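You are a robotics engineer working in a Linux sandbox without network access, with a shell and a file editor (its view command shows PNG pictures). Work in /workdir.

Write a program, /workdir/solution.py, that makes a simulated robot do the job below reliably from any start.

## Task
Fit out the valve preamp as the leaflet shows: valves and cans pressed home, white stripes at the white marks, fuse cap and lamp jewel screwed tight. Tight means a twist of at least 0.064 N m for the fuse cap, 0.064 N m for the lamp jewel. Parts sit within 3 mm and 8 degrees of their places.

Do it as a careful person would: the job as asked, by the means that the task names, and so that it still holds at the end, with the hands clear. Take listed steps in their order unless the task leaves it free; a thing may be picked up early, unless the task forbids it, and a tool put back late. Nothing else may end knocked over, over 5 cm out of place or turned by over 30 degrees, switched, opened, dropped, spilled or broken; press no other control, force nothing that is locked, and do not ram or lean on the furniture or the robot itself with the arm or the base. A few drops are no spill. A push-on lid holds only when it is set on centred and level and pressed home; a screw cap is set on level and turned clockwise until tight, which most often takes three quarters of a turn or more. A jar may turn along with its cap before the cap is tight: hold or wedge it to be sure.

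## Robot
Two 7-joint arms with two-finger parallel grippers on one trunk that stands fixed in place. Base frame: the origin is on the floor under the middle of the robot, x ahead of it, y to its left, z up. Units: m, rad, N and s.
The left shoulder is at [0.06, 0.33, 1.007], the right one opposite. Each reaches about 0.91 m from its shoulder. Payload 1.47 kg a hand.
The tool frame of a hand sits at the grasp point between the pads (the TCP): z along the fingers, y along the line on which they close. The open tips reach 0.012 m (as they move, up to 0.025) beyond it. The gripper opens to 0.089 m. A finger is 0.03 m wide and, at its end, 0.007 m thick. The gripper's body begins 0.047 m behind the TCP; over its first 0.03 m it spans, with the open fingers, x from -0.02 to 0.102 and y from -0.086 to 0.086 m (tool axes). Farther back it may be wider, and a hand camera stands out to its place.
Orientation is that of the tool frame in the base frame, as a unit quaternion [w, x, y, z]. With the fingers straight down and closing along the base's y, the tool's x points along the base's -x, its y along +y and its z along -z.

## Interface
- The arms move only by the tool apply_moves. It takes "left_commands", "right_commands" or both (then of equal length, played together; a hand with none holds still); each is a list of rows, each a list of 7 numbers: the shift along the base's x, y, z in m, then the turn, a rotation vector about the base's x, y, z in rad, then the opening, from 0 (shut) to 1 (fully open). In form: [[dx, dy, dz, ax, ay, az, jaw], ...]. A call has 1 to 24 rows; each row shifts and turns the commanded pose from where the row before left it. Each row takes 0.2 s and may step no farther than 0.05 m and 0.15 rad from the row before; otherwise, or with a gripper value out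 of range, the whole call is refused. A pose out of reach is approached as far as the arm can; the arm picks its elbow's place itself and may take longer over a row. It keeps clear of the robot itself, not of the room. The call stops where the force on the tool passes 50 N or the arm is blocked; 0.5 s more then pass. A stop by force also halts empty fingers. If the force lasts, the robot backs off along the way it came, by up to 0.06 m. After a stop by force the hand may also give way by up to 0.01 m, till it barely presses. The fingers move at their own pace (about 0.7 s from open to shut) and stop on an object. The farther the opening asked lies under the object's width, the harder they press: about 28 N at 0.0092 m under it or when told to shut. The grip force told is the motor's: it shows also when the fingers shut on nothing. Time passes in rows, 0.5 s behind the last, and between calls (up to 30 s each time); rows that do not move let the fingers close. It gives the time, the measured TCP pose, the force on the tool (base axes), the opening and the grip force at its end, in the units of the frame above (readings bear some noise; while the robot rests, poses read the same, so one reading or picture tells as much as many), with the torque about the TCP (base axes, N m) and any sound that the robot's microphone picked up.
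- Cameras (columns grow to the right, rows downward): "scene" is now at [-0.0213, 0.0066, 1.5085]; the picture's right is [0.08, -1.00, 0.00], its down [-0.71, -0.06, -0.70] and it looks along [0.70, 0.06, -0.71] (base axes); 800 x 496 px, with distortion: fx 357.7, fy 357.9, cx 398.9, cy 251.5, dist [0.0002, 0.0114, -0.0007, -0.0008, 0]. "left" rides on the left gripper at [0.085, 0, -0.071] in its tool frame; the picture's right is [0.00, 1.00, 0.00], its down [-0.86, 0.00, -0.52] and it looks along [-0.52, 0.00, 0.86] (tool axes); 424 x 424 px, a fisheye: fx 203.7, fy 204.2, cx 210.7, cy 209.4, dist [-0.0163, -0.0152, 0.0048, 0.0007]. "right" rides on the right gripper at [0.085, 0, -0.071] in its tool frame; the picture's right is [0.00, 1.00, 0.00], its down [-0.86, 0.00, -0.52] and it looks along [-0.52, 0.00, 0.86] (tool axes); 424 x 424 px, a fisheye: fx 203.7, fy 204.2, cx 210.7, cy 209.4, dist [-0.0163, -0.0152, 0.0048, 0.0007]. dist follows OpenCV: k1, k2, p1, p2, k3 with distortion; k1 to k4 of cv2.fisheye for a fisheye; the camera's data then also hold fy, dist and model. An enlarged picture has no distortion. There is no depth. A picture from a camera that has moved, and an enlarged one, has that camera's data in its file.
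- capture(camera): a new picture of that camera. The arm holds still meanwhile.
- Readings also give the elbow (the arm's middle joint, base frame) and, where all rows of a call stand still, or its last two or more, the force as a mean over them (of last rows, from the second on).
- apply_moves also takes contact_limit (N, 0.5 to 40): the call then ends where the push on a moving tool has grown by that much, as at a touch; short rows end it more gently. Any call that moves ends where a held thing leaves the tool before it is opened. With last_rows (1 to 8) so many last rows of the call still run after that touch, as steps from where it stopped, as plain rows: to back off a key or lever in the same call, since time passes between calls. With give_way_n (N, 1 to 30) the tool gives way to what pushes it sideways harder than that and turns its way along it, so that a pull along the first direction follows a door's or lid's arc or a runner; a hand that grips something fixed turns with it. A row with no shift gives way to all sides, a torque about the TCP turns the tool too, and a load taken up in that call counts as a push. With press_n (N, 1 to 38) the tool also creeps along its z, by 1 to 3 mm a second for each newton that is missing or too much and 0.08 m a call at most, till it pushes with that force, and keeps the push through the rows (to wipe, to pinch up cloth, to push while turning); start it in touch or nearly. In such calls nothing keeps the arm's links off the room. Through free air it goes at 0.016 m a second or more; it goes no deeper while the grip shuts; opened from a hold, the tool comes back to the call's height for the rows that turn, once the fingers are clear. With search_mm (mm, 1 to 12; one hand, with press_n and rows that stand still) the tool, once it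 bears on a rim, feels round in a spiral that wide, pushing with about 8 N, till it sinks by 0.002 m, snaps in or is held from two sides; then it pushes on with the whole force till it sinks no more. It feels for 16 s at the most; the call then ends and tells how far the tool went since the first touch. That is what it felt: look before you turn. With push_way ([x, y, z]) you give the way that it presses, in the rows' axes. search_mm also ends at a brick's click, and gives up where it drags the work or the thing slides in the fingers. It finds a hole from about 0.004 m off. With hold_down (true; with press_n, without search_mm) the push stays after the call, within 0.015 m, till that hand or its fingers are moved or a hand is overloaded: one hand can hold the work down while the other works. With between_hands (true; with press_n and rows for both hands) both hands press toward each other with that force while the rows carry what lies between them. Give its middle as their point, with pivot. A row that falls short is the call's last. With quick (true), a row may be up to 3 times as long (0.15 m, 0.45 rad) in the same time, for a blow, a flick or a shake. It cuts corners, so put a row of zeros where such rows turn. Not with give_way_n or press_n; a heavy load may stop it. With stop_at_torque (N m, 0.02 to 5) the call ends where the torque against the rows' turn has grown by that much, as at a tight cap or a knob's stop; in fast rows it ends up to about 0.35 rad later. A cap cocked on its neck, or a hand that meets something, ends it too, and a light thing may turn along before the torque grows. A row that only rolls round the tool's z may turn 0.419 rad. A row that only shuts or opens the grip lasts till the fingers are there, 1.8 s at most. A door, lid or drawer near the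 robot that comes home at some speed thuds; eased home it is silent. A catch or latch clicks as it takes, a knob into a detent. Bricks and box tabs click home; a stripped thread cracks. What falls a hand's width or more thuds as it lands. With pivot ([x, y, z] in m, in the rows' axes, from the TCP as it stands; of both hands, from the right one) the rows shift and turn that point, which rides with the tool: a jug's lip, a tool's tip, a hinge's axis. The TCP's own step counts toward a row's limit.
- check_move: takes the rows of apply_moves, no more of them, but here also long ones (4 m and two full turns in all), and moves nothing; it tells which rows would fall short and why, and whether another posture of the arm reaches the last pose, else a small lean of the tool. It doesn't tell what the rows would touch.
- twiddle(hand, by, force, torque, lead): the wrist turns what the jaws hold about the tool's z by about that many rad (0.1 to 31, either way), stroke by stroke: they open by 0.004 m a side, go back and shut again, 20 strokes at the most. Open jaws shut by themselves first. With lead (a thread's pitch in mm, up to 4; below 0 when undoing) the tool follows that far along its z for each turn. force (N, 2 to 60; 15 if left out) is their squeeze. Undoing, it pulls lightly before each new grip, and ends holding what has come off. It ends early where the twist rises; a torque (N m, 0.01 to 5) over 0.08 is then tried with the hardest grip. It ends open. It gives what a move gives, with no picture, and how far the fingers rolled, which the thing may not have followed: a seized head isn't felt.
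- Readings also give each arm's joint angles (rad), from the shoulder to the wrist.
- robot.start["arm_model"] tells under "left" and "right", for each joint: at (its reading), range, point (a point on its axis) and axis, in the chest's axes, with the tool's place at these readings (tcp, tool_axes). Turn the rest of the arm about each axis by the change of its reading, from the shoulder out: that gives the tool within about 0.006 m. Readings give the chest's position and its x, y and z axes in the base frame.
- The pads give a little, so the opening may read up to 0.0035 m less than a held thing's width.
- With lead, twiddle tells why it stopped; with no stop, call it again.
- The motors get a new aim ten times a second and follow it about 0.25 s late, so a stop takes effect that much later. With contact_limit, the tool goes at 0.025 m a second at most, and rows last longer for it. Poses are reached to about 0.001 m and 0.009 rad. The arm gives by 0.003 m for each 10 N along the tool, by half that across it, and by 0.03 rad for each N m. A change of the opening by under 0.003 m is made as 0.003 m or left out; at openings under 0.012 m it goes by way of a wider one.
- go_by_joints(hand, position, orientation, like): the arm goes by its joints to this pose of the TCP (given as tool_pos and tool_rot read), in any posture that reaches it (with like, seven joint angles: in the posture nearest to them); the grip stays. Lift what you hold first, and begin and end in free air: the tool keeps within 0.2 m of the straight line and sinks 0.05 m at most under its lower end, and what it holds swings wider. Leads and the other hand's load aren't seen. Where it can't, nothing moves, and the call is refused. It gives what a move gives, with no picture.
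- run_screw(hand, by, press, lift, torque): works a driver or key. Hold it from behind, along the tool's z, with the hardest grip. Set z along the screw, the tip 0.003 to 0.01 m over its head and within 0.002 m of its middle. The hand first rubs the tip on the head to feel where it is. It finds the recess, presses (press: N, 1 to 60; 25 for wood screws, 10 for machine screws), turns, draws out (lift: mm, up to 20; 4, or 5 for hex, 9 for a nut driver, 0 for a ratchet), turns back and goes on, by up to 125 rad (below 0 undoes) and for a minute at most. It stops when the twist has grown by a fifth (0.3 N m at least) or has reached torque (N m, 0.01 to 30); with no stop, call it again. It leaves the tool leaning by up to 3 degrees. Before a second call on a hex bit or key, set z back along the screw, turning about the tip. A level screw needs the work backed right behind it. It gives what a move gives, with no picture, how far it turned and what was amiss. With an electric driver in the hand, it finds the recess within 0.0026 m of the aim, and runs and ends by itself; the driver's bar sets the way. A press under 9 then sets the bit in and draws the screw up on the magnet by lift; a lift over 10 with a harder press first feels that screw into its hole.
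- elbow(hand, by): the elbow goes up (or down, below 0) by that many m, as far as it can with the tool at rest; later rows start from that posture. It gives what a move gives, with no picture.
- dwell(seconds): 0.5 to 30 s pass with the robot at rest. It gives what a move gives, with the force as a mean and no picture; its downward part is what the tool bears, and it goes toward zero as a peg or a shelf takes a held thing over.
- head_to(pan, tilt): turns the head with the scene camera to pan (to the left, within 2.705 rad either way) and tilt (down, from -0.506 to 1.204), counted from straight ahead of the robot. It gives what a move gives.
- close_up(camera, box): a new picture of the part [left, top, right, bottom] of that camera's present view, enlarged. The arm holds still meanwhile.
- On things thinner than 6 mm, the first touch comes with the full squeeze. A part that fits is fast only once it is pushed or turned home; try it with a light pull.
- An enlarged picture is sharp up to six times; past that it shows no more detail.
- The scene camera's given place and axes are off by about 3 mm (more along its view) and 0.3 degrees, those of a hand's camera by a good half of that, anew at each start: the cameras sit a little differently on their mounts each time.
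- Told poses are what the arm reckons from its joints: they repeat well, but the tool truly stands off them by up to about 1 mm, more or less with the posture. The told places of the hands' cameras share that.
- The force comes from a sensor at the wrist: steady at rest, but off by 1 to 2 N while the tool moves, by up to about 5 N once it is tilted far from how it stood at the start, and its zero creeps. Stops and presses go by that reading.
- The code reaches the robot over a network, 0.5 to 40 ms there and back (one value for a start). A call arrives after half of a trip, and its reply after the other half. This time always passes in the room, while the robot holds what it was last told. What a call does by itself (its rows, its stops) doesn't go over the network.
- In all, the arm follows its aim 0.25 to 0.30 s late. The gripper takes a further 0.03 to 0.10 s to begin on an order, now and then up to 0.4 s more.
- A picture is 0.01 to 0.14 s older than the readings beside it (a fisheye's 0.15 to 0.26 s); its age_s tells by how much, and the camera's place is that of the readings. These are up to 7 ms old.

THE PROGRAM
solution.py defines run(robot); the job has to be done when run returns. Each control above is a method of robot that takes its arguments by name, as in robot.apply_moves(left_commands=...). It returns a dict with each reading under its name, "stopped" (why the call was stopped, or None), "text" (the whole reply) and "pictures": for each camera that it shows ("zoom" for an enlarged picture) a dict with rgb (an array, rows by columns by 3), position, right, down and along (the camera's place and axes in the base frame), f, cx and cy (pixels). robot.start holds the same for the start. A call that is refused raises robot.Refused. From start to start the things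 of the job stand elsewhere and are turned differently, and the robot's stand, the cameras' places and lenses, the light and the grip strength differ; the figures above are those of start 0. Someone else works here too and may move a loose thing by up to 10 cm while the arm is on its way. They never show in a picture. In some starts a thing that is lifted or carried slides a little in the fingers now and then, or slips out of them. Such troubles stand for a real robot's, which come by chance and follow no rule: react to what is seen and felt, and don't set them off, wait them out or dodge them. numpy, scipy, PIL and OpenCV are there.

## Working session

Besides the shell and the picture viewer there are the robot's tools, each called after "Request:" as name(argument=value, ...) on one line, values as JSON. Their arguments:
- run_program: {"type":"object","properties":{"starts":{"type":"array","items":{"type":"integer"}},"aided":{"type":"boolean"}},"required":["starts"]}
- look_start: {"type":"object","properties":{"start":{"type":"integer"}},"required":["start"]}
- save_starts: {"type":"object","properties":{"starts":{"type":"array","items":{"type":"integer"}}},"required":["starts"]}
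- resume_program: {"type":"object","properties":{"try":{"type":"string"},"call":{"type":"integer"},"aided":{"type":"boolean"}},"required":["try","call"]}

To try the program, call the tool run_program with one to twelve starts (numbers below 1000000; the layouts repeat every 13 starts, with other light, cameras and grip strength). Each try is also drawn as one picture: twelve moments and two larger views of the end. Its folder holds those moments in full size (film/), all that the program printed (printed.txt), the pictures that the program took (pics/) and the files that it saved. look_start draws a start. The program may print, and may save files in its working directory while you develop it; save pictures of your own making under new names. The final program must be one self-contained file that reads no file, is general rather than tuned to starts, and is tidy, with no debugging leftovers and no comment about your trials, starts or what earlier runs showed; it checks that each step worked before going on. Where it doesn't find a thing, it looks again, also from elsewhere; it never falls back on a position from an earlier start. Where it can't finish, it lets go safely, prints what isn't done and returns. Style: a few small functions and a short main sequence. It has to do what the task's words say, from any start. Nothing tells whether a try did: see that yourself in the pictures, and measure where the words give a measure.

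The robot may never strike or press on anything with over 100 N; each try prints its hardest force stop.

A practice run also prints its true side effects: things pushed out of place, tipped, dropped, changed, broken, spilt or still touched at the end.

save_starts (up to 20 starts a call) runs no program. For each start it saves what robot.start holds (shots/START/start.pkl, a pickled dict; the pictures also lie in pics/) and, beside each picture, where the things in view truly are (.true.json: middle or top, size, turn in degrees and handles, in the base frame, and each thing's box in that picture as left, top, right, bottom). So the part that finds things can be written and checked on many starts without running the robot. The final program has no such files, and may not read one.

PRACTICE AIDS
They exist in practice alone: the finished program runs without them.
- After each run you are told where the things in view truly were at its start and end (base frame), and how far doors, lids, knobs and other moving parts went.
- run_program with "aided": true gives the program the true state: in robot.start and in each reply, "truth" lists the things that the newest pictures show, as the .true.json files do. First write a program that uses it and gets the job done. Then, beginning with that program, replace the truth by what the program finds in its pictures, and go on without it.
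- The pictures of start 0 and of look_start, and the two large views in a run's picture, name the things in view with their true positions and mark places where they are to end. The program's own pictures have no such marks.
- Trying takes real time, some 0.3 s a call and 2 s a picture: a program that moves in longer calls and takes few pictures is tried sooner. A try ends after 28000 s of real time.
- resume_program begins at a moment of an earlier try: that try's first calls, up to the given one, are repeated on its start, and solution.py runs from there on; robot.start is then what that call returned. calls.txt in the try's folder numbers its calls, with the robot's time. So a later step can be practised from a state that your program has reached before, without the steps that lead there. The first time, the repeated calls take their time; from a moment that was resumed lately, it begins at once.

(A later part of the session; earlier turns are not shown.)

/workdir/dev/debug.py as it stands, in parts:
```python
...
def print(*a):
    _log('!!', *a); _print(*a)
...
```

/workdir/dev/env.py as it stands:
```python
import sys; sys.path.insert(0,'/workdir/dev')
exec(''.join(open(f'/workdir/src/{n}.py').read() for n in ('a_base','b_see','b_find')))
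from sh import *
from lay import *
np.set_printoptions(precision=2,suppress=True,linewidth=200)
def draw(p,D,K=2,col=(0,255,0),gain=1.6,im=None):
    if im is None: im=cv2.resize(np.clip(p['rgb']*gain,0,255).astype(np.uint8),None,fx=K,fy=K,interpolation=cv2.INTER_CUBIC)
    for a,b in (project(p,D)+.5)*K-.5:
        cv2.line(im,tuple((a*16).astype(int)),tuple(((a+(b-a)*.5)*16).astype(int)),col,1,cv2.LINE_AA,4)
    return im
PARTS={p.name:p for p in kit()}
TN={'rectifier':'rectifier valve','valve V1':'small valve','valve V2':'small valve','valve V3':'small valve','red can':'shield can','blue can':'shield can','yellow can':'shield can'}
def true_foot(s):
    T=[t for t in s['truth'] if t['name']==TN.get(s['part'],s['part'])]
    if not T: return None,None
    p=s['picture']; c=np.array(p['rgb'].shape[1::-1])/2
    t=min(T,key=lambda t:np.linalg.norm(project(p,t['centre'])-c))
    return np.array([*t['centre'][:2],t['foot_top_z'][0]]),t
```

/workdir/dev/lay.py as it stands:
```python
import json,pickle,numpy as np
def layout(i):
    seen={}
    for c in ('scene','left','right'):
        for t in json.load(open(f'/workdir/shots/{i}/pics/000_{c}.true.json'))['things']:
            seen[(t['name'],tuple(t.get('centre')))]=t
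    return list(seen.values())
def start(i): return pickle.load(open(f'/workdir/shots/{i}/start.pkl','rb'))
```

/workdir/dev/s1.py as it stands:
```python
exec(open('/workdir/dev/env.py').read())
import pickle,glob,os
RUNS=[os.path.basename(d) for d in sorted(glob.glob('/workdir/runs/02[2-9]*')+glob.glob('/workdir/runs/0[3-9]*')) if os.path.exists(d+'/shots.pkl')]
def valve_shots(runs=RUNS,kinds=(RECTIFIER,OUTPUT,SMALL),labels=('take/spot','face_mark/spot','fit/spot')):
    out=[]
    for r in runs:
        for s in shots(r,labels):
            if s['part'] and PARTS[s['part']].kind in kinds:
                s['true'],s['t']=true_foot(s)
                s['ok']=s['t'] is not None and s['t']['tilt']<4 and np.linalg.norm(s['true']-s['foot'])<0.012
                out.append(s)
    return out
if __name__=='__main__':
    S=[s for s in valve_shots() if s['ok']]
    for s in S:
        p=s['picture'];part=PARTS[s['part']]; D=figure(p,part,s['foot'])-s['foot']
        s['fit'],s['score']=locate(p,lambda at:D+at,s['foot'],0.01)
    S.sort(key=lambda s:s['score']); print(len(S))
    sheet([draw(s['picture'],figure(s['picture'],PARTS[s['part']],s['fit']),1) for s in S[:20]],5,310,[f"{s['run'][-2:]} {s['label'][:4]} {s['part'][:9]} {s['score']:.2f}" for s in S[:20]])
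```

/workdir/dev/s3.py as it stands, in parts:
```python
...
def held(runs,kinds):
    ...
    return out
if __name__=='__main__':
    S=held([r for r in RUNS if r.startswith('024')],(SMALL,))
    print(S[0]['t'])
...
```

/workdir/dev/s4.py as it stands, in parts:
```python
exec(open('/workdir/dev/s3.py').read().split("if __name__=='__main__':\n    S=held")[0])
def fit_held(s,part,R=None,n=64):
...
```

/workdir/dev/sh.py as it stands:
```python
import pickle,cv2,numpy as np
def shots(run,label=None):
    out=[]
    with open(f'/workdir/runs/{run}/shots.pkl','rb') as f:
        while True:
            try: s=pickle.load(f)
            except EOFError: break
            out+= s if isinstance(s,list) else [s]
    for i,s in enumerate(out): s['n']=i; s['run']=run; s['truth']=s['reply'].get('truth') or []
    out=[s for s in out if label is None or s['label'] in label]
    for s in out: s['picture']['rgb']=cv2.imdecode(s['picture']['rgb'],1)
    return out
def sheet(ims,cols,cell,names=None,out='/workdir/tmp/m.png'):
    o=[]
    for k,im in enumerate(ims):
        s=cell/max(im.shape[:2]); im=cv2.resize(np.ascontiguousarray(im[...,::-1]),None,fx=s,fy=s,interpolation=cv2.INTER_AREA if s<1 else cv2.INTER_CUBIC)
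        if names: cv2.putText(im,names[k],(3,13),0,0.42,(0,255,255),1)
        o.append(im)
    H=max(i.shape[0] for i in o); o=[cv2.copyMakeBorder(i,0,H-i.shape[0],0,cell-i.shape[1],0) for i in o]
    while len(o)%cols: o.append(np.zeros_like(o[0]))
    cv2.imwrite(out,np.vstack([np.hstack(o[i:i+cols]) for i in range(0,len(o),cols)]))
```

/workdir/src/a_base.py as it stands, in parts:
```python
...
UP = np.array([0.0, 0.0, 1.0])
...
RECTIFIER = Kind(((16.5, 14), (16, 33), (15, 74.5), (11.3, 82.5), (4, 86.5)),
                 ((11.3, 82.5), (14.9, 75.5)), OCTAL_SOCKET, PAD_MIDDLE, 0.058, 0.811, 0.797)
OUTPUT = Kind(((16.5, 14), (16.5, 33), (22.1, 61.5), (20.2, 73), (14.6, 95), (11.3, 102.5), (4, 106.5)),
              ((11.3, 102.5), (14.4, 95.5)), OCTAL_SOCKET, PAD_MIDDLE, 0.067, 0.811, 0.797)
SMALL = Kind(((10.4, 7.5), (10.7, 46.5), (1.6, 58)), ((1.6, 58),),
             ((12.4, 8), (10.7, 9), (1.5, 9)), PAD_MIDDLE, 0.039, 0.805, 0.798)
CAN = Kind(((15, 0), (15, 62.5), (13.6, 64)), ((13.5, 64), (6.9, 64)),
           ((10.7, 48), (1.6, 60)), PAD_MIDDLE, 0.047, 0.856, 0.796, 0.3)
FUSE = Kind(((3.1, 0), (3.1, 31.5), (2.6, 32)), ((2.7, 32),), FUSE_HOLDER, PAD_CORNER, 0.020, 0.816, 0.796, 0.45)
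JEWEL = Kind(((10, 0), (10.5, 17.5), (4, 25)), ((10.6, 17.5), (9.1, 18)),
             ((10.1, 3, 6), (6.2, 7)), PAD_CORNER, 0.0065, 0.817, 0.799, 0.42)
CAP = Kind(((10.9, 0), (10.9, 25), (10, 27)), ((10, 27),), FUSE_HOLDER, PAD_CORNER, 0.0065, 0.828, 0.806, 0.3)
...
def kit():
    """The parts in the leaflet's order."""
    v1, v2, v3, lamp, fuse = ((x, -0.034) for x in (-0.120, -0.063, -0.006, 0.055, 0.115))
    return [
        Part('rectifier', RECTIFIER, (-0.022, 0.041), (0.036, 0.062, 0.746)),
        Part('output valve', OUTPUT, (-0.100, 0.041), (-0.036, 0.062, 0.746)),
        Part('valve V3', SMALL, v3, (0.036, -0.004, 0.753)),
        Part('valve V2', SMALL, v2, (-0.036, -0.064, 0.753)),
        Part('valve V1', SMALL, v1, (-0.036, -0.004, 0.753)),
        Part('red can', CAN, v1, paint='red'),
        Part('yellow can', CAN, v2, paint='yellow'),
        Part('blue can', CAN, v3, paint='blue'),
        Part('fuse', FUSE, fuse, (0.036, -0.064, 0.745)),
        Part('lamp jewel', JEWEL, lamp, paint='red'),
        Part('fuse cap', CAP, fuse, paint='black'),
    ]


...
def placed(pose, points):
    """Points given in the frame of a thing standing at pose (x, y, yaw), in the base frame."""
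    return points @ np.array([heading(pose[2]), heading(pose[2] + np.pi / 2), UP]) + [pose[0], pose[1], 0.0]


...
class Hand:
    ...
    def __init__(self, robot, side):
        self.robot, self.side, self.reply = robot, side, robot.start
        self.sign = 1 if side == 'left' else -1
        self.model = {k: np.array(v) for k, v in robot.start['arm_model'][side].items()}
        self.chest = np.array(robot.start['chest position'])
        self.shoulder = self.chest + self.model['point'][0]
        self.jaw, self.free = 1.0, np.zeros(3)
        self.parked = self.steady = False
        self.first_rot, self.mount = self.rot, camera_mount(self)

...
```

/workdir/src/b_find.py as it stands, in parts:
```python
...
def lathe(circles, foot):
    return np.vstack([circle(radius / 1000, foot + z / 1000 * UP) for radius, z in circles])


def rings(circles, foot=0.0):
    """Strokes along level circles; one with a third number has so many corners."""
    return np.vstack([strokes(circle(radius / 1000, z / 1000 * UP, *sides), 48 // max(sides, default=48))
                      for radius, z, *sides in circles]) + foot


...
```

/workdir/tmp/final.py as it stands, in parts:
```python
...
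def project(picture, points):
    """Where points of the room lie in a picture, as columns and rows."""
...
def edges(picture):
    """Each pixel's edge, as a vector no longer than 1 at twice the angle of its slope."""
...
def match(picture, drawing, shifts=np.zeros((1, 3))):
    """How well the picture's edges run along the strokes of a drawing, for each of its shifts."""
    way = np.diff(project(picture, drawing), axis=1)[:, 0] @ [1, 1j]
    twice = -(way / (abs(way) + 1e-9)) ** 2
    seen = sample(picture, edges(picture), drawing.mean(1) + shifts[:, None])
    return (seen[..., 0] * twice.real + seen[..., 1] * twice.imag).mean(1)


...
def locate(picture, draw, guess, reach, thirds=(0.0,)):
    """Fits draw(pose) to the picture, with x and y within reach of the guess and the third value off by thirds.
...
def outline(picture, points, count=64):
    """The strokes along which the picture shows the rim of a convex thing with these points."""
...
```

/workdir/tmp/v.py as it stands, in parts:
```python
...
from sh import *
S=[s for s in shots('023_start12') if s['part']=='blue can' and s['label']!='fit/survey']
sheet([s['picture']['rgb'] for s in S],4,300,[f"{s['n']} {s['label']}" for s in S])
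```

View /workdir/tmp/m.png

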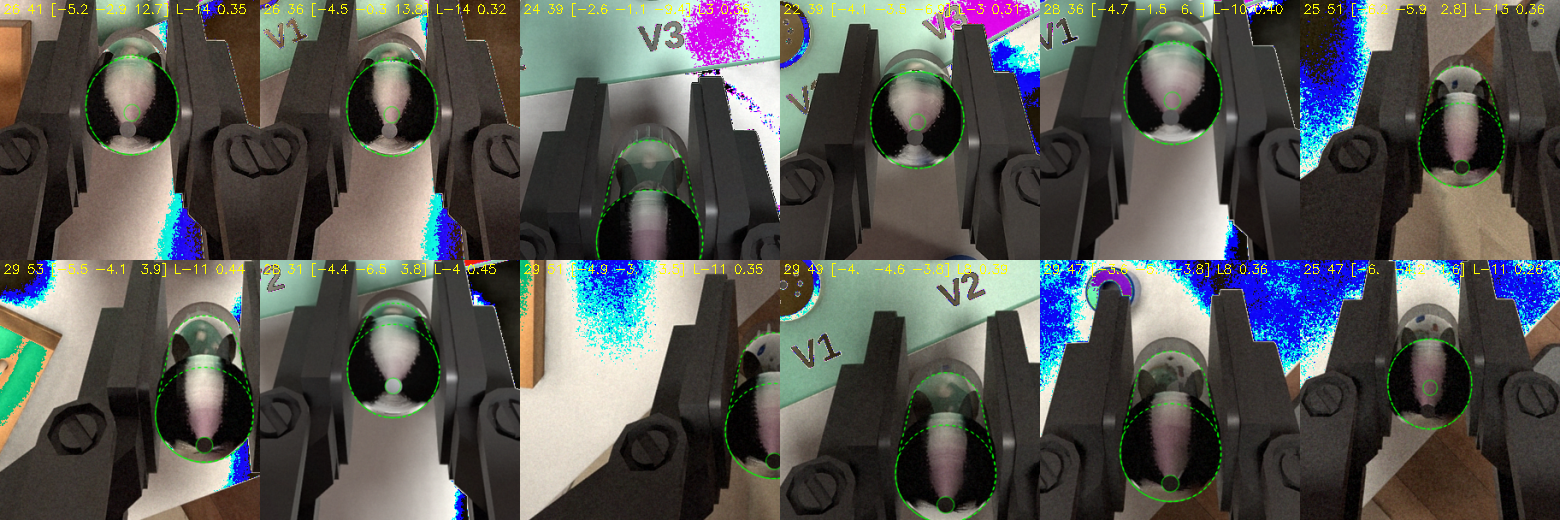

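```bash
cd /workdir; sed -i "s/np.clip(p\['rgb'\]\*gain,0,255)/np.clip(p['rgb']*float(gain),0,255)/" dev/env.py; cat > dev/s5.py <<'E'
exec(open('/workdir/dev/s3.py').read().split("if __name__=='__main__':\n    S=held")[0])
S=[s for s in held(RUNS,(SMALL,)) if s['t']['tilt']<=1 and np.linalg.norm(s['off'])<0.002]
print(len(S))
rs=np.arange(6,12.1,.2); zs=np.arange(0,58,.5); M=np.zeros((3,len(zs),len(rs)))
for s in S:
    p=s['picture']; g=s['grip']-0.039*UP; D=rings(SMALL.rings)
    foot,sc=locate(p,lambda at:D+at,g,0.004)
    for j,r in enumerate(rs):
        C=placed((0,0,s['az']),rings([(r,0)]))+foot
        for k,idx in enumerate((np.r_[0:7,41:48],np.r_[17:31],np.r_[7:17,31:41])):
            M[k,:,j]+=match(p,C[idx],zs[:,None]*UP/1000)/len(S)
im=np.hstack([cv2.resize(np.clip(m[::-1]*350,0,255).astype(np.uint8),None,fx=10,fy=6,interpolation=0) for m in M]); im=cv2.cvtColor(im,cv2.COLOR_GRAY2BGR)
for z in range(0,58,5): cv2.putText(im,str(z),(0,int((len(zs)-z*2)*6)),0,.4,(0,255,255))
for k in range(3):
  for r in range(6,12): cv2.putText(im,str(r),(int(k*310+(r-6)*50),12),0,.4,(0,255,255))
s=[s for s in shots('024_start26',('take/spot',)) if s['part']=='output valve'][0]
t=[t for t in s['truth'] if t['name']=='small valve']; p=s['picture']
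q=[project(p,x['centre']) for x in t]; print(q)
o=cv2.resize(np.clip(p['rgb'][...,::-1]*1.8,0,255).astype(np.uint8),(im.shape[0],)*2,interpolation=cv2.INTER_CUBIC)
cv2.imwrite('/workdir/tmp/m.png',np.hstack([im,o]))
for k in range(3):
    j=np.argmin(abs(rs-10.6)); m=M[k,:,j]; print(k,[(zs[i],round(m[i],2)) for i in range(1,len(zs)-1) if m[i]>m[i-1] and m[i]>m[i+1] and m[i]>.2])
E
python3 dev/s5.py | sed 's/np.float64//g'
```

```text
21
[array([284.44, 382.88]), array([138.98, 323.87]), array([ 88.55, 412.68])]
0 [((9.0), (0.38)), ((25.0), (0.47)), ((32.5), (0.36)), ((43.0), (0.46))]
1 [((47.5), (0.46))]
2 [((31.5), (0.2)), ((41.5), (0.42)), ((43.0), (0.43)), ((47.0), (0.46)), ((50.5), (0.21))]
```

View /workdir/tmp/m.png

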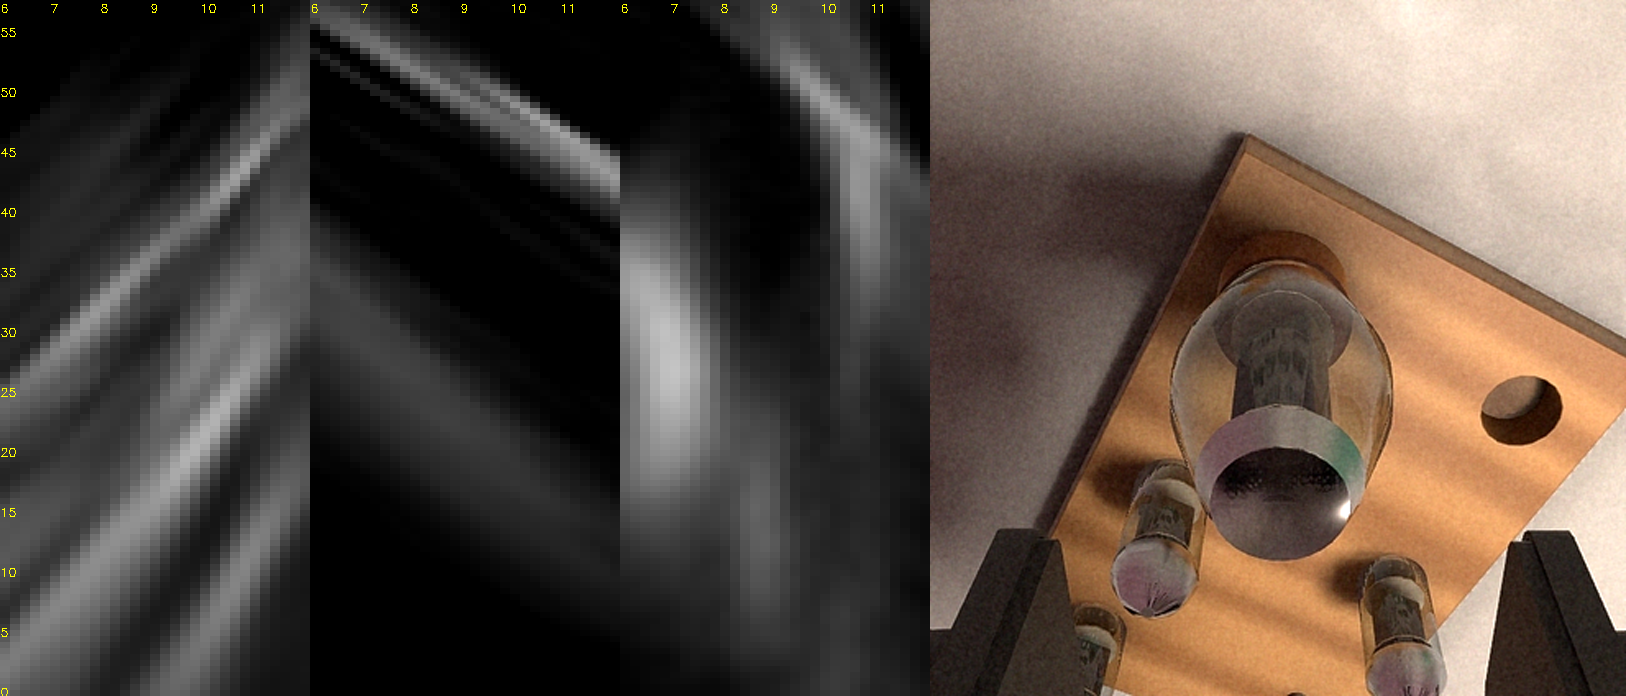

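```bash
cd /workdir; cat > dev/s4.py <<'E'
exec(open('/workdir/dev/s3.py').read().split("if __name__=='__main__':\n    S=held")[0])
def fit_held(s,part,F,n=64,k=10):
    p=s['picture']; plane=s['plane']; edges(p)
    g=s['grip']-part.kind.hold*UP; D=rings(part.kind.rings)
    foot,sc=locate(p,lambda at:D+at,g,0.012); s['top']=sc
    o=foot+part.height*UP
    pic=dict(p,position=plane@(p['position']-o),**{a:plane@p[a] for a in('right','down','along')})
    low=-part.height*UP
    body=lathe(part.kind.profile,low)[:,[0,2,1]]; top=rings(part.kind.rings,low)
    arcs=rings(F,low); arcs=arcs[arcs[:,:,0].mean(1)>np.hypot(*arcs[:,0,:2].T)*k/20]
    top=np.vstack([top,arcs])[...,[0,2,1]]
    dr=lambda at:np.vstack([outline(pic,placed(at,body),n),placed(at,top)])
    pose,score=locate(pic,dr,np.zeros(3),0.008,np.radians(np.arange(-14,15,1.)))
    c=placed(pose,np.array([0,-part.height/2,0]))+plane@(o-s['grip'])-[0,part.height/2-part.kind.hold,0]
    return pose,c,score,pic,dr(pose)
if __name__=='__main__':
    kind={'s':SMALL,'r':RECTIFIER,'o':OUTPUT,'c':CAN,'f':FUSE,'j':JEWEL,'k':CAP}[sys.argv[1]]
    S=held([r for r in RUNS if r.startswith(('024','023_start7','023_start12'))],(kind,)); ims=[];N=[];E=[]
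    for s in S:
        part=PARTS[s['part']]
        if abs(project(s['picture'],s['grip']+(part.height-part.kind.hold)*UP+s['off'][0]*s['plane'][0])-212).max()>75: continue
        pose,c,score,pic,D=fit_held(s,part,*eval(sys.argv[2]))
        e=[*((c-s['off'])[:2]*1000),abs(np.degrees(pose[2]))-s['t']['tilt']]; E.append(e)
        ims.append(draw(pic,D,1,gain=2)[20:-100,60:-60]); N.append(f"{s['run'][-2:]} {s['n']} {np.round(e,1)} L{np.degrees(pose[2]):.0f} {score:.2f} {s['top']:.2f}")
    E=np.array(E); print(len(E),np.median(E,0),np.percentile(abs(E-np.median(E,0)),[50,90,100],axis=0).tolist().__repr__()[:0],*np.percentile(abs(E-np.median(E,0)),[50,90,100],axis=0))
    o=np.argsort(-abs(E[:,2])-abs(E[:,0])-.3*abs(E[:,1]))[:12]
    sheet([ims[i] for i in o],6,260,[N[i] for i in o])
E
for a in "[((10.6,9),(9.3,18.5),(10.6,43)),64,10]" "[((9.3,18.5),(10.6,43)),64,10]" "[((9.3,18.5),(10.6,43)),48,0]" "[((10.6,9),(9.3,18.5),(10.6,43)),48,5]"; do python3 dev/s4.py s "$a"; done
```

```text
38 [-0.14 -0.26  0.02]  [0.3  1.   0.43] [0.96 1.82 1.33] [11.    3.29  8.28]
38 [-0.08 -0.19  0.09]  [0.38 1.16 0.64] [1.02 2.26 1.98] [11.3   3.54  8.97]
38 [-0.05 -0.12  0.07]  [0.26 0.95 0.68] [1.25 2.05 1.82] [12.02  2.99  7.83]
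38 [-0.13  0.05  0.06]  [0.23 0.94 0.41] [1.02 1.75 1.56] [10.8  3.6  8.1]
```

View /workdir/tmp/m.png

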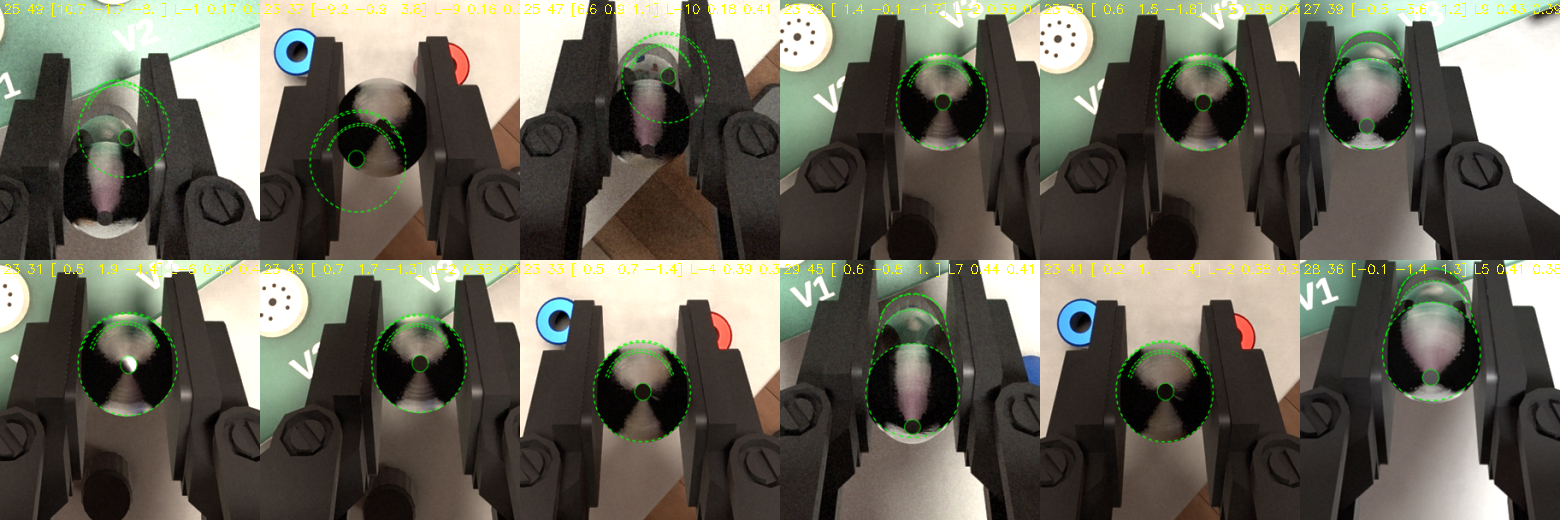

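```bash
cd /workdir; cat > dev/s6.py <<'E'
exec(open('/workdir/dev/s3.py').read().split("if __name__=='__main__':\n    S=held")[0])
kind={'s':SMALL,'r':RECTIFIER,'o':OUTPUT,'c':CAN,'f':FUSE,'j':JEWEL,'k':CAP}[sys.argv[1]]
S=held(RUNS,(kind,))
S2=[s for s in S if s['run'].startswith('024')]
sheet([np.clip(s['picture']['rgb']*2.,0,255).astype(np.uint8) for s in S2[:18]],6,260,[f"{s['run'][-2:]} {s['n']} T{-np.degrees(s['R'].as_euler('ZYX')[1]):.0f} {np.round(s['off'][:2]*1000)} t{s['t']['tilt']}" for s in S2[:18]])
E
python3 dev/s6.py r; cp tmp/m.png tmp/r.png; python3 dev/s6.py o; python3 -c "
import cv2,numpy as np; cv2.imwrite('/workdir/tmp/m.png',np.vstack([cv2.imread('/workdir/tmp/r.png'),cv2.imread('/workdir/tmp/m.png')[:520]]))"
```

```text
(no output)
```

View /workdir/tmp/m.png

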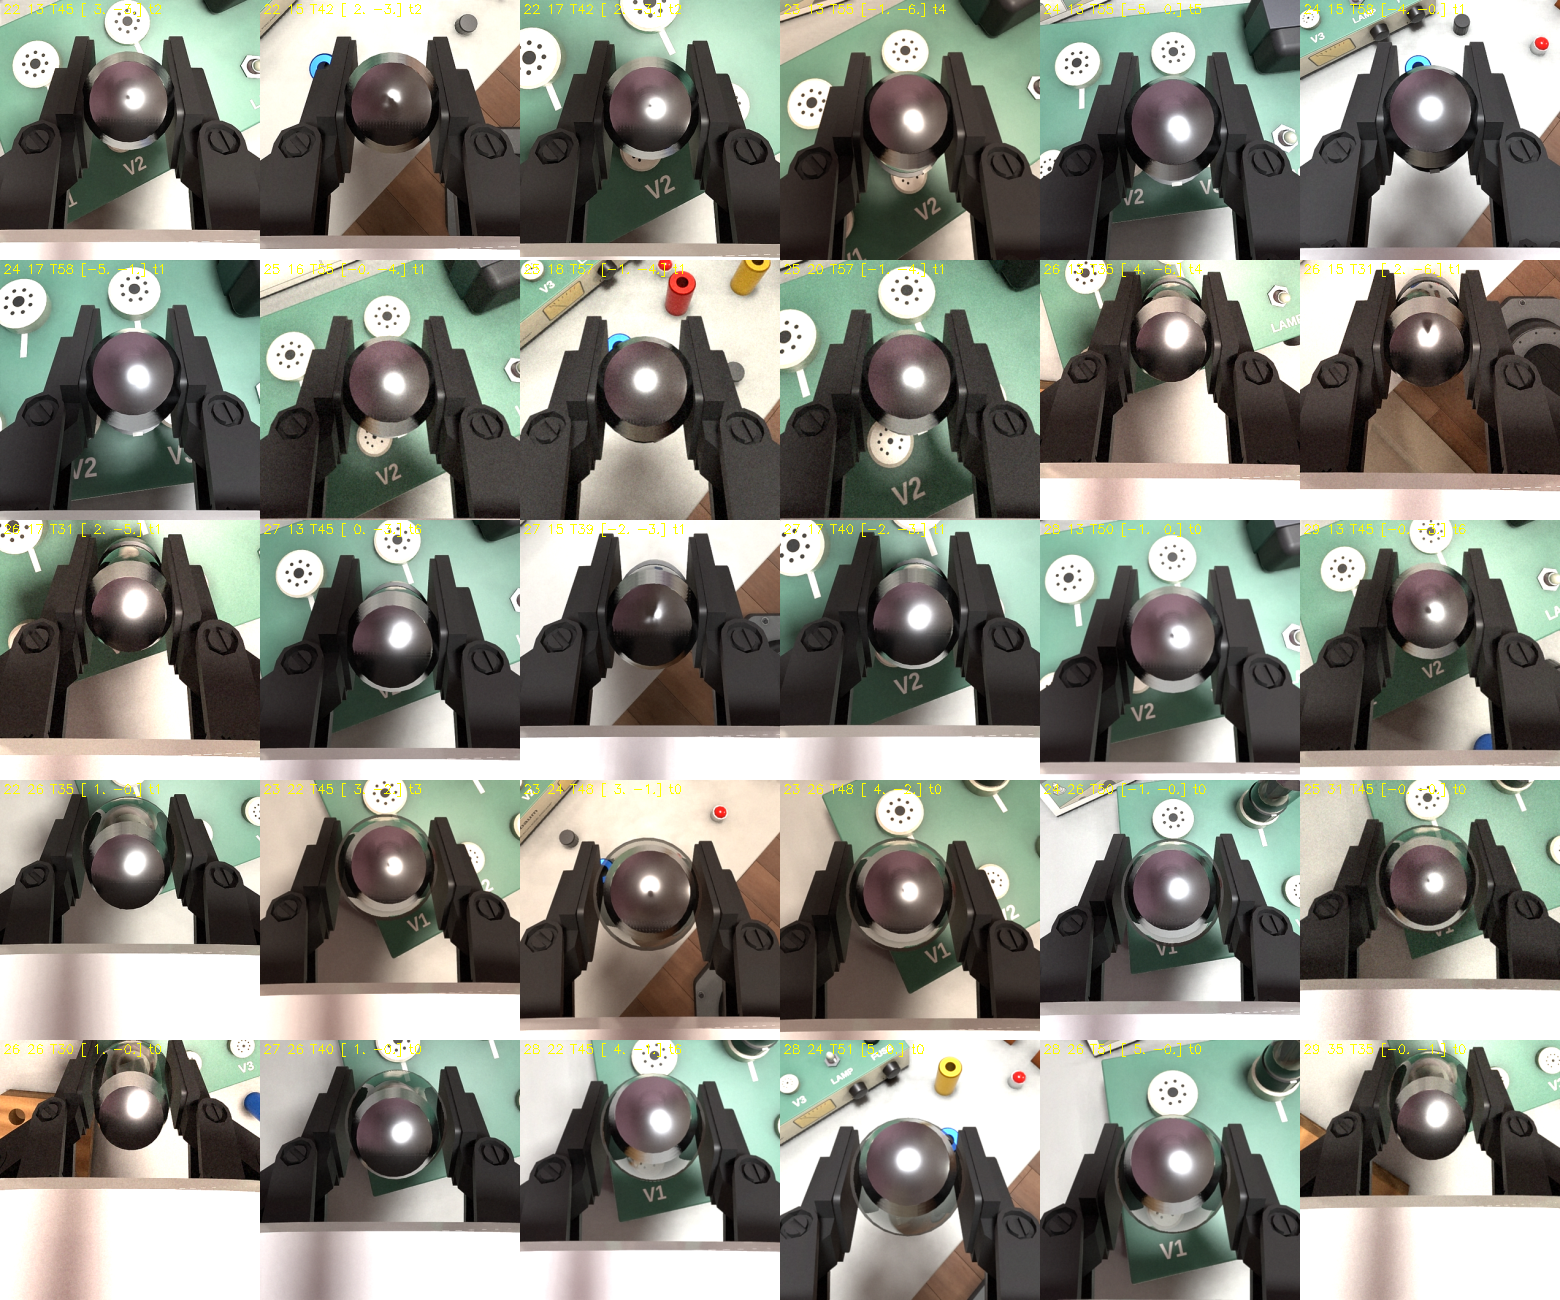

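```bash
cd /workdir; cat > dev/s4.py <<'E'
exec(open('/workdir/dev/s3.py').read().split("if __name__=='__main__':\n    S=held")[0])
import re,time
def fit_held(s,part,F=(),n=48,R=None,sides=(0,),k=5):
    p=s['picture']; plane=s['plane']; edges(p)
    low=-part.height*UP
    body=lathe(part.kind.profile,low)[:,[0,2,1]]; top=rings(R or part.kind.rings,low)
    if F:
        arcs=rings(F,low); top=np.vstack([top,arcs[arcs[:,:,0].mean(1)>np.hypot(*arcs[:,0,:2].T)*k/20]])
    top=top[...,[0,2,1]]; out=[]
    for side in sides:
        o=s['grip']+(part.height-part.kind.hold)*UP+plane[2]*side/1000
        pic=dict(p,position=plane@(p['position']-o),**{a:plane@p[a] for a in('right','down','along')})
        dr=lambda at:np.vstack([outline(pic,placed(at,body),n),placed(at,top)]) if n else placed(at,top)
        pose,score=locate(pic,dr,np.zeros(3),0.012,np.radians(np.arange(-12,13,1.5)))
        c=placed(pose,np.array([0,-part.height/2,0]))+[0,part.height/2,0]
        out.append((score,pose,c,pic,dr(pose)))
    return max(out,key=lambda o:o[0])
if __name__=='__main__':
  kind={'s':SMALL,'r':RECTIFIER,'o':OUTPUT,'c':CAN,'f':FUSE,'j':JEWEL,'k':CAP}[sys.argv[1]]
  S=held([r for r in RUNS if r.startswith(('024','025','023_start7','023_start12','023_start8'))],(kind,))
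  for arg in sys.argv[2:]:
    ims=[];N=[];E=[];t0=time.time();SC=[]
    for s in S:
        part=PARTS[s['part']]
        if abs(project(s['picture'],s['grip']+(part.height-part.kind.hold)*UP+s['off'][0]*s['plane'][0])-212).max()>75 or s['t']['tilt']>10: continue
        score,pose,c,pic,D=fit_held(s,part,**eval(f'dict({arg})')); SC.append(score)
        e=[*((c-s['off'])[:2]*1000),abs(np.degrees(pose[2]))-s['t']['tilt'] if s['t']['tilt'] else np.degrees(pose[2])]; E.append(e)
        ims.append(draw(pic,D,1,gain=2)[60:-100,80:-80]); N.append(f"{s['run'][-2:]} {s['n']} {np.round(e,1)} L{np.degrees(pose[2]):.0f} {score:.2f}")
    E=np.array(E); print(arg,len(E),'med',np.median(E,0),*np.percentile(abs(E-np.median(E,0)),[50,90,100],axis=0),'sc',np.percentile(SC,[0,50]),'%.1fs'%((time.time()-t0)/len(E)))
    o=np.argsort(-abs(E[:,2])-abs(E[:,0])-.3*abs(E[:,1]))[:12]
    sheet([ims[i] for i in o],6,260,[N[i] for i in o])
E
(python3 dev/s4.py s "F=((10.6,9),(9.3,18.5),(10.6,43))" "F=((10.6,9),(9.3,18.5),(10.6,43)),sides=(-.5,0,.5)"; python3 dev/s4.py c "" "n=0") > tmp/o1.txt & (python3 dev/s4.py o "" "n=0" "sides=(-.5,0,.5)";python3 dev/s4.py f "" ; sleep 1; python3 dev/s4.py r "n=0" "sides=(-.5,0,.5)" "" ); wait; cat tmp/o1.txt
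```

```text
 13 med [-0.13 -0.02 -0.07] [0.58 0.41 0.61] [1.01 1.69 0.85] [1.21 2.1  1.97] sc [0.38 0.49] 0.9s
n=0 13 med [-1.06  0.49  0.28] [1.65 1.54 0.74] [ 4.33 11.    7.4 ] [ 7.96 11.28  8.13] sc [0.36 0.46] 0.7s
sides=(-.5,0,.5) 13 med [-0.13 -0.02 -0.36] [0.58 0.22 0.68] [0.86 0.55 0.96] [1.04 1.13 1.67] sc [0.46 0.55] 2.8s
 6 med [ -5.61 -11.5   -6.06] [0.77 1.49 5.65] [ 3.73  3.11 11.7 ] [ 4.44  3.21 16.44] sc [0.59 0.75] 1.1s
n=0 22 med [-0.13 -0.18 -0.12] [0.53 0.29 0.32] [1.05 0.75 0.71] [1.39 2.03 0.87] sc [0.35 0.55] 0.8s
sides=(-.5,0,.5) 22 med [ 0.01 -0.37 -0.27] [0.69 0.38 0.34] [1.45 0.84 1.14] [2.4  1.19 2.07] sc [0.49 0.53] 3.3s
 22 med [ 0.   -0.41 -0.38] [0.75 0.39 0.42] [1.45 0.86 1.27] [2.39 1.88 1.96] sc [0.34 0.52] 1.0s
F=((10.6,9),(9.3,18.5),(10.6,43)) 37 med [-0.21 -1.14 -0.03] [0.22 1.39 0.76] [1.05 3.17 1.49] [1.52 3.56 1.76] sc [0.28 0.39] 1.0s
F=((10.6,9),(9.3,18.5),(10.6,43)),sides=(-.5,0,.5) 37 med [-0.16 -1.07 -0.01] [0.24 1.02 0.42] [1.02 2.27 1.61] [1.78 5.22 4.93] sc [0.36 0.43] 3.1s
 16 med [0.42 0.44 0.54] [0.33 0.47 0.19] [0.83 0.89 0.91] [1.87 1.33 2.49] sc [0.6  0.66] 1.2s
n=0 16 med [0.26 0.46 0.7 ] [0.46 0.55 0.53] [1.35 0.97 1.82] [2.05 1.1  3.9 ] sc [0.66 0.72] 0.8s
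```

```bash
cd /workdir; cat > dev/fp.py <<'E'
import sys,re,glob
for d in sys.argv[2:]:
  for d in sorted(glob.glob(f'/workdir/runs/{d}*')):
    part=''; cur=[]
    for l in list(open(d+'/log.txt'))+['END']:
        m=re.search(r' press z ([\d.]+) \[ *([\d.-]+) +([\d.-]+) +([\d.-]+) *\]',l)
        if m: cur.append(f'{float(m[1])%100:.1f}:{float(m[4]):.0f}'); continue
        if 'SOUND' in l: cur.append(l.split()[-1]); continue
        if cur and any(k in part for k in sys.argv[1].split(',')): print(d[-2:],part,*cur)
        cur=[]
        if ' == ' in l: part=l.split('== ')[1].split(' call')[0]
E
python3 dev/fp.py "valve V" 024_start24 024_start26 024_start22 023_start11 | cut -c1-250; python3 dev/fp.py "rect,outp" 024_start2[2-7] | cut -c1-250; python3 dev/fp.py "can" 024_start26 023_start1[01] | cut -c1-250;  python3 dev/fp.py "fuse" 024_start26 023_start1[01] | cut -c1-250
```

```text
24 valve V3 50.0:4 50.0:6 49.9:9 50.0:11 49.9:14 49.9:16 49.7:18 45.6:18 45.5:20 45.3:20 45.2:24 45.0:25
24 valve V3 45.9:2 45.9:4 45.9:6 45.7:8 45.6:11 45.6:13 45.5:16 45.6:18 45.5:21 45.3:23 44.9:25 44.4:26
24 valve V3 45.1:4 45.0:5 45.0:7 44.9:9 44.8:11 44.7:14 44.7:16 44.5:19 44.3:21 43.8:24 43.7:26
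24 valve V3 44.3:2 44.3:2 44.2:4 43.9:7 43.7:9 43.5:12 43.4:14 43.5:17 43.5:19 43.4:21 43.3:24 43.4:26
24 valve V3 43.8:3 43.8:3 43.7:4
24 valve V3 2.4:1 2.4:5
26 valve V3 47.1:-0 46.1:2 45.6:4 45.0:6 44.6:8 44.2:11 43.0:13 42.7:14 42.3:16 snap 38.6:16
26 valve V2 50.4:3 49.4:7 49.1:10 48.7:10 47.4:14 46.9:16 snap 43.7:14
26 valve V1 47.3:2 46.2:3 45.7:4 45.1:7 44.8:10 44.6:12 43.3:14 42.9:15 snap 39.1:16
22 valve V3 49.0:7 49.0:9 48.9:11 48.8:14 48.8:16 48.6:18 48.5:20 48.4:22 48.4:25 48.3:28
22 valve V3 48.4:1 48.3:3 48.0:4 47.9:6 47.9:9 48.0:11 47.9:14 47.8:17 47.6:20 47.4:21 47.3:24 47.4:26 47.2:29
22 valve V3 46.5:3 46.4:3 46.2:4 46.2:8 46.0:10 45.6:12 45.6:15 45.4:17 45.5:19 45.4:22 45.1:24 43.3:26 37.2:25 37.0:24 36.7:26
22 valve V3 36.4:1 36.4:3 36.4:4 36.5:6 36.3:9 36.1:12 36.0:15 35.7:17 35.5:19 35.4:22 35.3:25 35.3:27
22 valve V3 40.7:-0 38.8:-0 37.6:-0 35.2:0 33.8:1 33.4:2 32.4:4 32.1:6 32.2:10 32.1:12 31.9:14 31.6:16 31.5:18 31.4:20 31.4:22 31.3:24 31.1:26
22 valve V3 31.1:3 31.1:3 31.1:5 31.0:7 30.9:10 30.8:12 30.7:15 30.4:16 30.3:19 30.2:21 30.1:24 30.0:27 29.9:29
22 valve V3 29.6:4 29.6:3 29.6:5 29.5:7 29.2:9 29.1:12 29.0:14 28.9:16 28.7:19 28.6:21 28.5:24
22 valve V3 2.8:-0 0.7:-0 98.3:0 96.5:0 96.3:2 96.1:5
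11 valve V3 45.4:1 46.4:4 45.7:7 45.2:9 44.8:10 44.6:12 43.4:14 42.9:15 42.5:17 snap 39.0:17
11 valve V2 48.7:4 47.3:4 46.9:5 46.6:8 46.1:10 46.1:12 44.7:14 44.2:16 43.9:18 snap 40.6:17
11 valve V1 47.4:1 46.4:3 46.0:4 45.4:6 45.1:9 44.8:11 43.3:13 43.1:14 42.9:17 snap 39.2:16
22 rectifier 74.2:-0 71.8:-0 69.6:-0 70.4:2 70.4:4 69.7:7 65.9:6 65.8:9 65.4:11 65.5:12 65.1:14 64.6:16 64.3:18 63.7:20 snap 60.1:18
22 output valve 80.4:-1 78.5:0 78.0:2 77.2:4 76.6:5 76.1:6 72.5:7 72.5:9 72.1:11 71.7:13 71.4:14 71.0:17 70.6:19 snap 66.5:18
23 rectifier 72.6:2 72.6:4 72.3:6 68.7:6 68.6:8 68.5:9 68.2:12 67.7:14 67.3:16 67.2:17 66.9:19 snap 62.7:18
23 output valve 82.0:-1 79.9:-1 78.9:1 78.1:3 77.8:4 76.9:6 76.4:7 73.2:7 73.1:8 72.8:11 72.2:13 71.9:15 71.6:17 71.2:18 snap 67.4:17
24 rectifier 71.1:-1 69.1:-1 68.6:0 67.8:2 67.3:4 66.5:5 66.0:7 62.3:6 62.3:9 62.0:11 61.7:14 61.4:15 60.9:17 60.6:19 60.5:20 snap 56.8:20
24 output valve 79.5:-1 78.6:-1 77.4:0 76.6:2 76.3:3 76.0:5 75.3:6 71.8:5 71.8:8 71.5:10 70.9:12 70.6:14 70.2:16 69.9:17 69.5:19 snap 66.3:18
25 rectifier 72.5:-0 71.3:-0 69.9:0 70.4:3 70.0:4 69.5:6 69.1:7 65.5:7 65.5:9 65.2:11 65.0:13 64.6:15 64.3:16 63.9:18 snap 60.2:18
25 output valve 80.6:-1 78.5:-1 77.4:1 76.7:3 76.3:4 75.3:6 74.8:7 71.6:7 71.5:9 71.2:11 70.6:13 70.3:15 70.2:17 69.9:19 snap 65.7:19
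26 rectifier 75.0:-0 73.3:-0 73.8:2 73.3:4 72.8:6 71.6:4 69.1:8 68.6:11 68.2:12 67.8:14 67.5:17 67.1:18 66.7:20 snap 63.0:18
26 output valve 79.4:-1 78.4:-0 77.8:1 76.8:3 76.4:5 75.7:6 72.5:6 72.1:8 71.7:10 71.7:12 71.2:15 70.5:17 70.2:18 snap 66.2:18
27 rectifier 74.5:-1 73.2:-0 71.6:0 71.4:2 70.3:3 69.9:4 69.3:6 66.0:7 65.8:8 65.7:10 65.4:11 64.7:14 64.3:16 63.9:18 63.6:20 snap 60.1:18
27 output valve 80.2:-1 78.6:-0 77.8:1 77.3:3 76.6:4 76.1:6 72.4:6 72.3:8 72.0:10 71.6:13 71.3:14 70.8:16 70.4:18 snap 66.6:17
26 red can 51.8:1 51.5:3 51.5:5 snap 45.7:3
26 yellow can 48.8:-0 46.7:0 46.6:3 46.6:4 46.6:7 46.5:10 46.5:12 46.4:15 snap 45.5:16
26 blue can 96.1:1 96.0:4
26 blue can 49.0:-0 47.3:-0 47.3:2 47.2:4 47.2:7 47.1:10 47.1:12 46.8:13 snap 46.0:16
10 red can 48.3:1 46.2:1 45.5:3 45.5:5 45.4:7 45.4:10 45.3:13 45.1:15 snap 44.0:16
10 blue can 48.4:1 46.5:1 46.4:3 46.4:6 46.3:6 46.3:10 46.2:13 46.0:14 45.9:16 snap 45.3:18
11 red can 47.8:0 47.3:0 46.5:3 46.5:5 46.4:8 46.4:11 46.3:13 46.2:15 snap 45.3:16
11 yellow can 47.6:-0 47.0:1 47.0:4 47.0:5 46.9:7 46.9:10 46.8:12 46.6:14 snap 45.8:16
11 blue can 52.4:2 51.3:4 46.5:2 46.5:4 46.4:7 46.3:9 46.3:11 46.3:14 snap 45.2:15
26 fuse 61.9:-1 61.8:2 61.8:4
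26 fuse 64.3:-0 62.3:-1 61.4:2 61.0:3 56.2:-1 54.0:-0 52.1:-0 50.8:-1 48.8:-1
26 fuse cap 45.1:2
10 fuse 61.7:1 59.6:1 58.7:3 58.5:4 52.4:1 51.1:1 49.6:1 47.1:1
10 fuse cap 43.2:2 43.2:5 43.2:7
11 fuse 61.7:-0 59.0:-0 57.8:-0 55.8:-0 53.5:-0 51.6:-0 49.6:-0 47.5:-0 45.4:-0
11 fuse cap 43.5:2 43.5:3 43.5:5
```

```bash
cd /workdir; sed -i "s/if r.startswith(('024','025','023_start7','023_start12','023_start8'))/if kind.pad==PAD_CORNER or r.startswith(('024','025','023_start7','023_start12','023_start8'))/" dev/s4.py; (python3 dev/s4.py j "" "n=0" "n=24"; python3 dev/s4.py k "" "n=0" "n=24";) > tmp/o1.txt ; cp tmp/m.png tmp/r.png; python3 dev/s4.py f "n=0" "n=0,F=((3.1,0),(3.1,6),(3.1,26))" ; cat tmp/o1.txt; python3 - <<'E'
exec(open('/workdir/dev/s3.py').read().split("if __name__=='__main__':\n    S=held")[0])
S=held(RUNS,(FUSE,)); ims=[]
for s in S:
    p=s['picture']; c=project(p,s['grip']).astype(int); ims.append(np.clip(p['rgb'][c[1]-70:c[1]+70,c[0]-70:c[0]+70]*2.,0,255).astype(np.uint8))
sheet(ims,6,260,[f"{s['run'][-2:]} {s['n']} T{-np.degrees(s['R'].as_euler('ZYX')[1]):.0f} {np.round(s['off'][:2]*1000)} t{s['t']['tilt']}" for s in S])
cv2.imwrite('/workdir/tmp/m.png',np.vstack([cv2.imread('/workdir/tmp/m.png'),cv2.imread('/workdir/tmp/r.png')[:260]]))
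E
```

```text
n=0 10 med [-2.19 -4.4   2.54] [2.31 2.85 5.14] [ 3.35  4.   14.  ] [ 4.35  5.56 14.08] sc [0.65 0.85] 0.5s
n=0,F=((3.1,0),(3.1,6),(3.1,26)) 10 med [-4.82 -7.2  -2.83] [0.5  2.49 9.12] [ 2.19  3.9  12.1 ] [ 2.91  4.82 13.32] sc [0.65 0.77] 0.9s
 8 med [-0.44 -0.28 -4.98] [0.4  0.71 2.23] [0.84 1.62 6.22] [0.92 2.02 6.83] sc [0.65 0.7 ] 1.2s
n=0 8 med [-0.44 -0.54 -4.54] [0.25 0.6  1.68] [0.6  0.96 5.45] [ 0.75  1.18 11.28] sc [0.69 0.72] 0.9s
n=24 8 med [-0.49 -0.22 -5.37] [0.26 0.64 3.07] [0.88 1.38 8.31] [ 0.95  2.15 11.84] sc [0.65 0.7 ] 1.0s
 8 med [-0.33 -0.29 -1.46] [0.57 0.91 1.77] [1.84 3.49 7.23] [ 1.91  3.65 10.55] sc [0.39 0.49] 0.8s
n=0 8 med [-0.13  0.19 -0.57] [0.48 0.72 0.73] [ 3.89  5.53 10.21] [ 3.91  6.1  10.33] sc [0.48 0.67] 0.5s
n=24 8 med [-0.72 -0.36 -2.1 ] [0.76 1.11 1.62] [1.29 2.97 3.03] [1.33 2.99 3.32] sc [0.4  0.55] 0.7s
```

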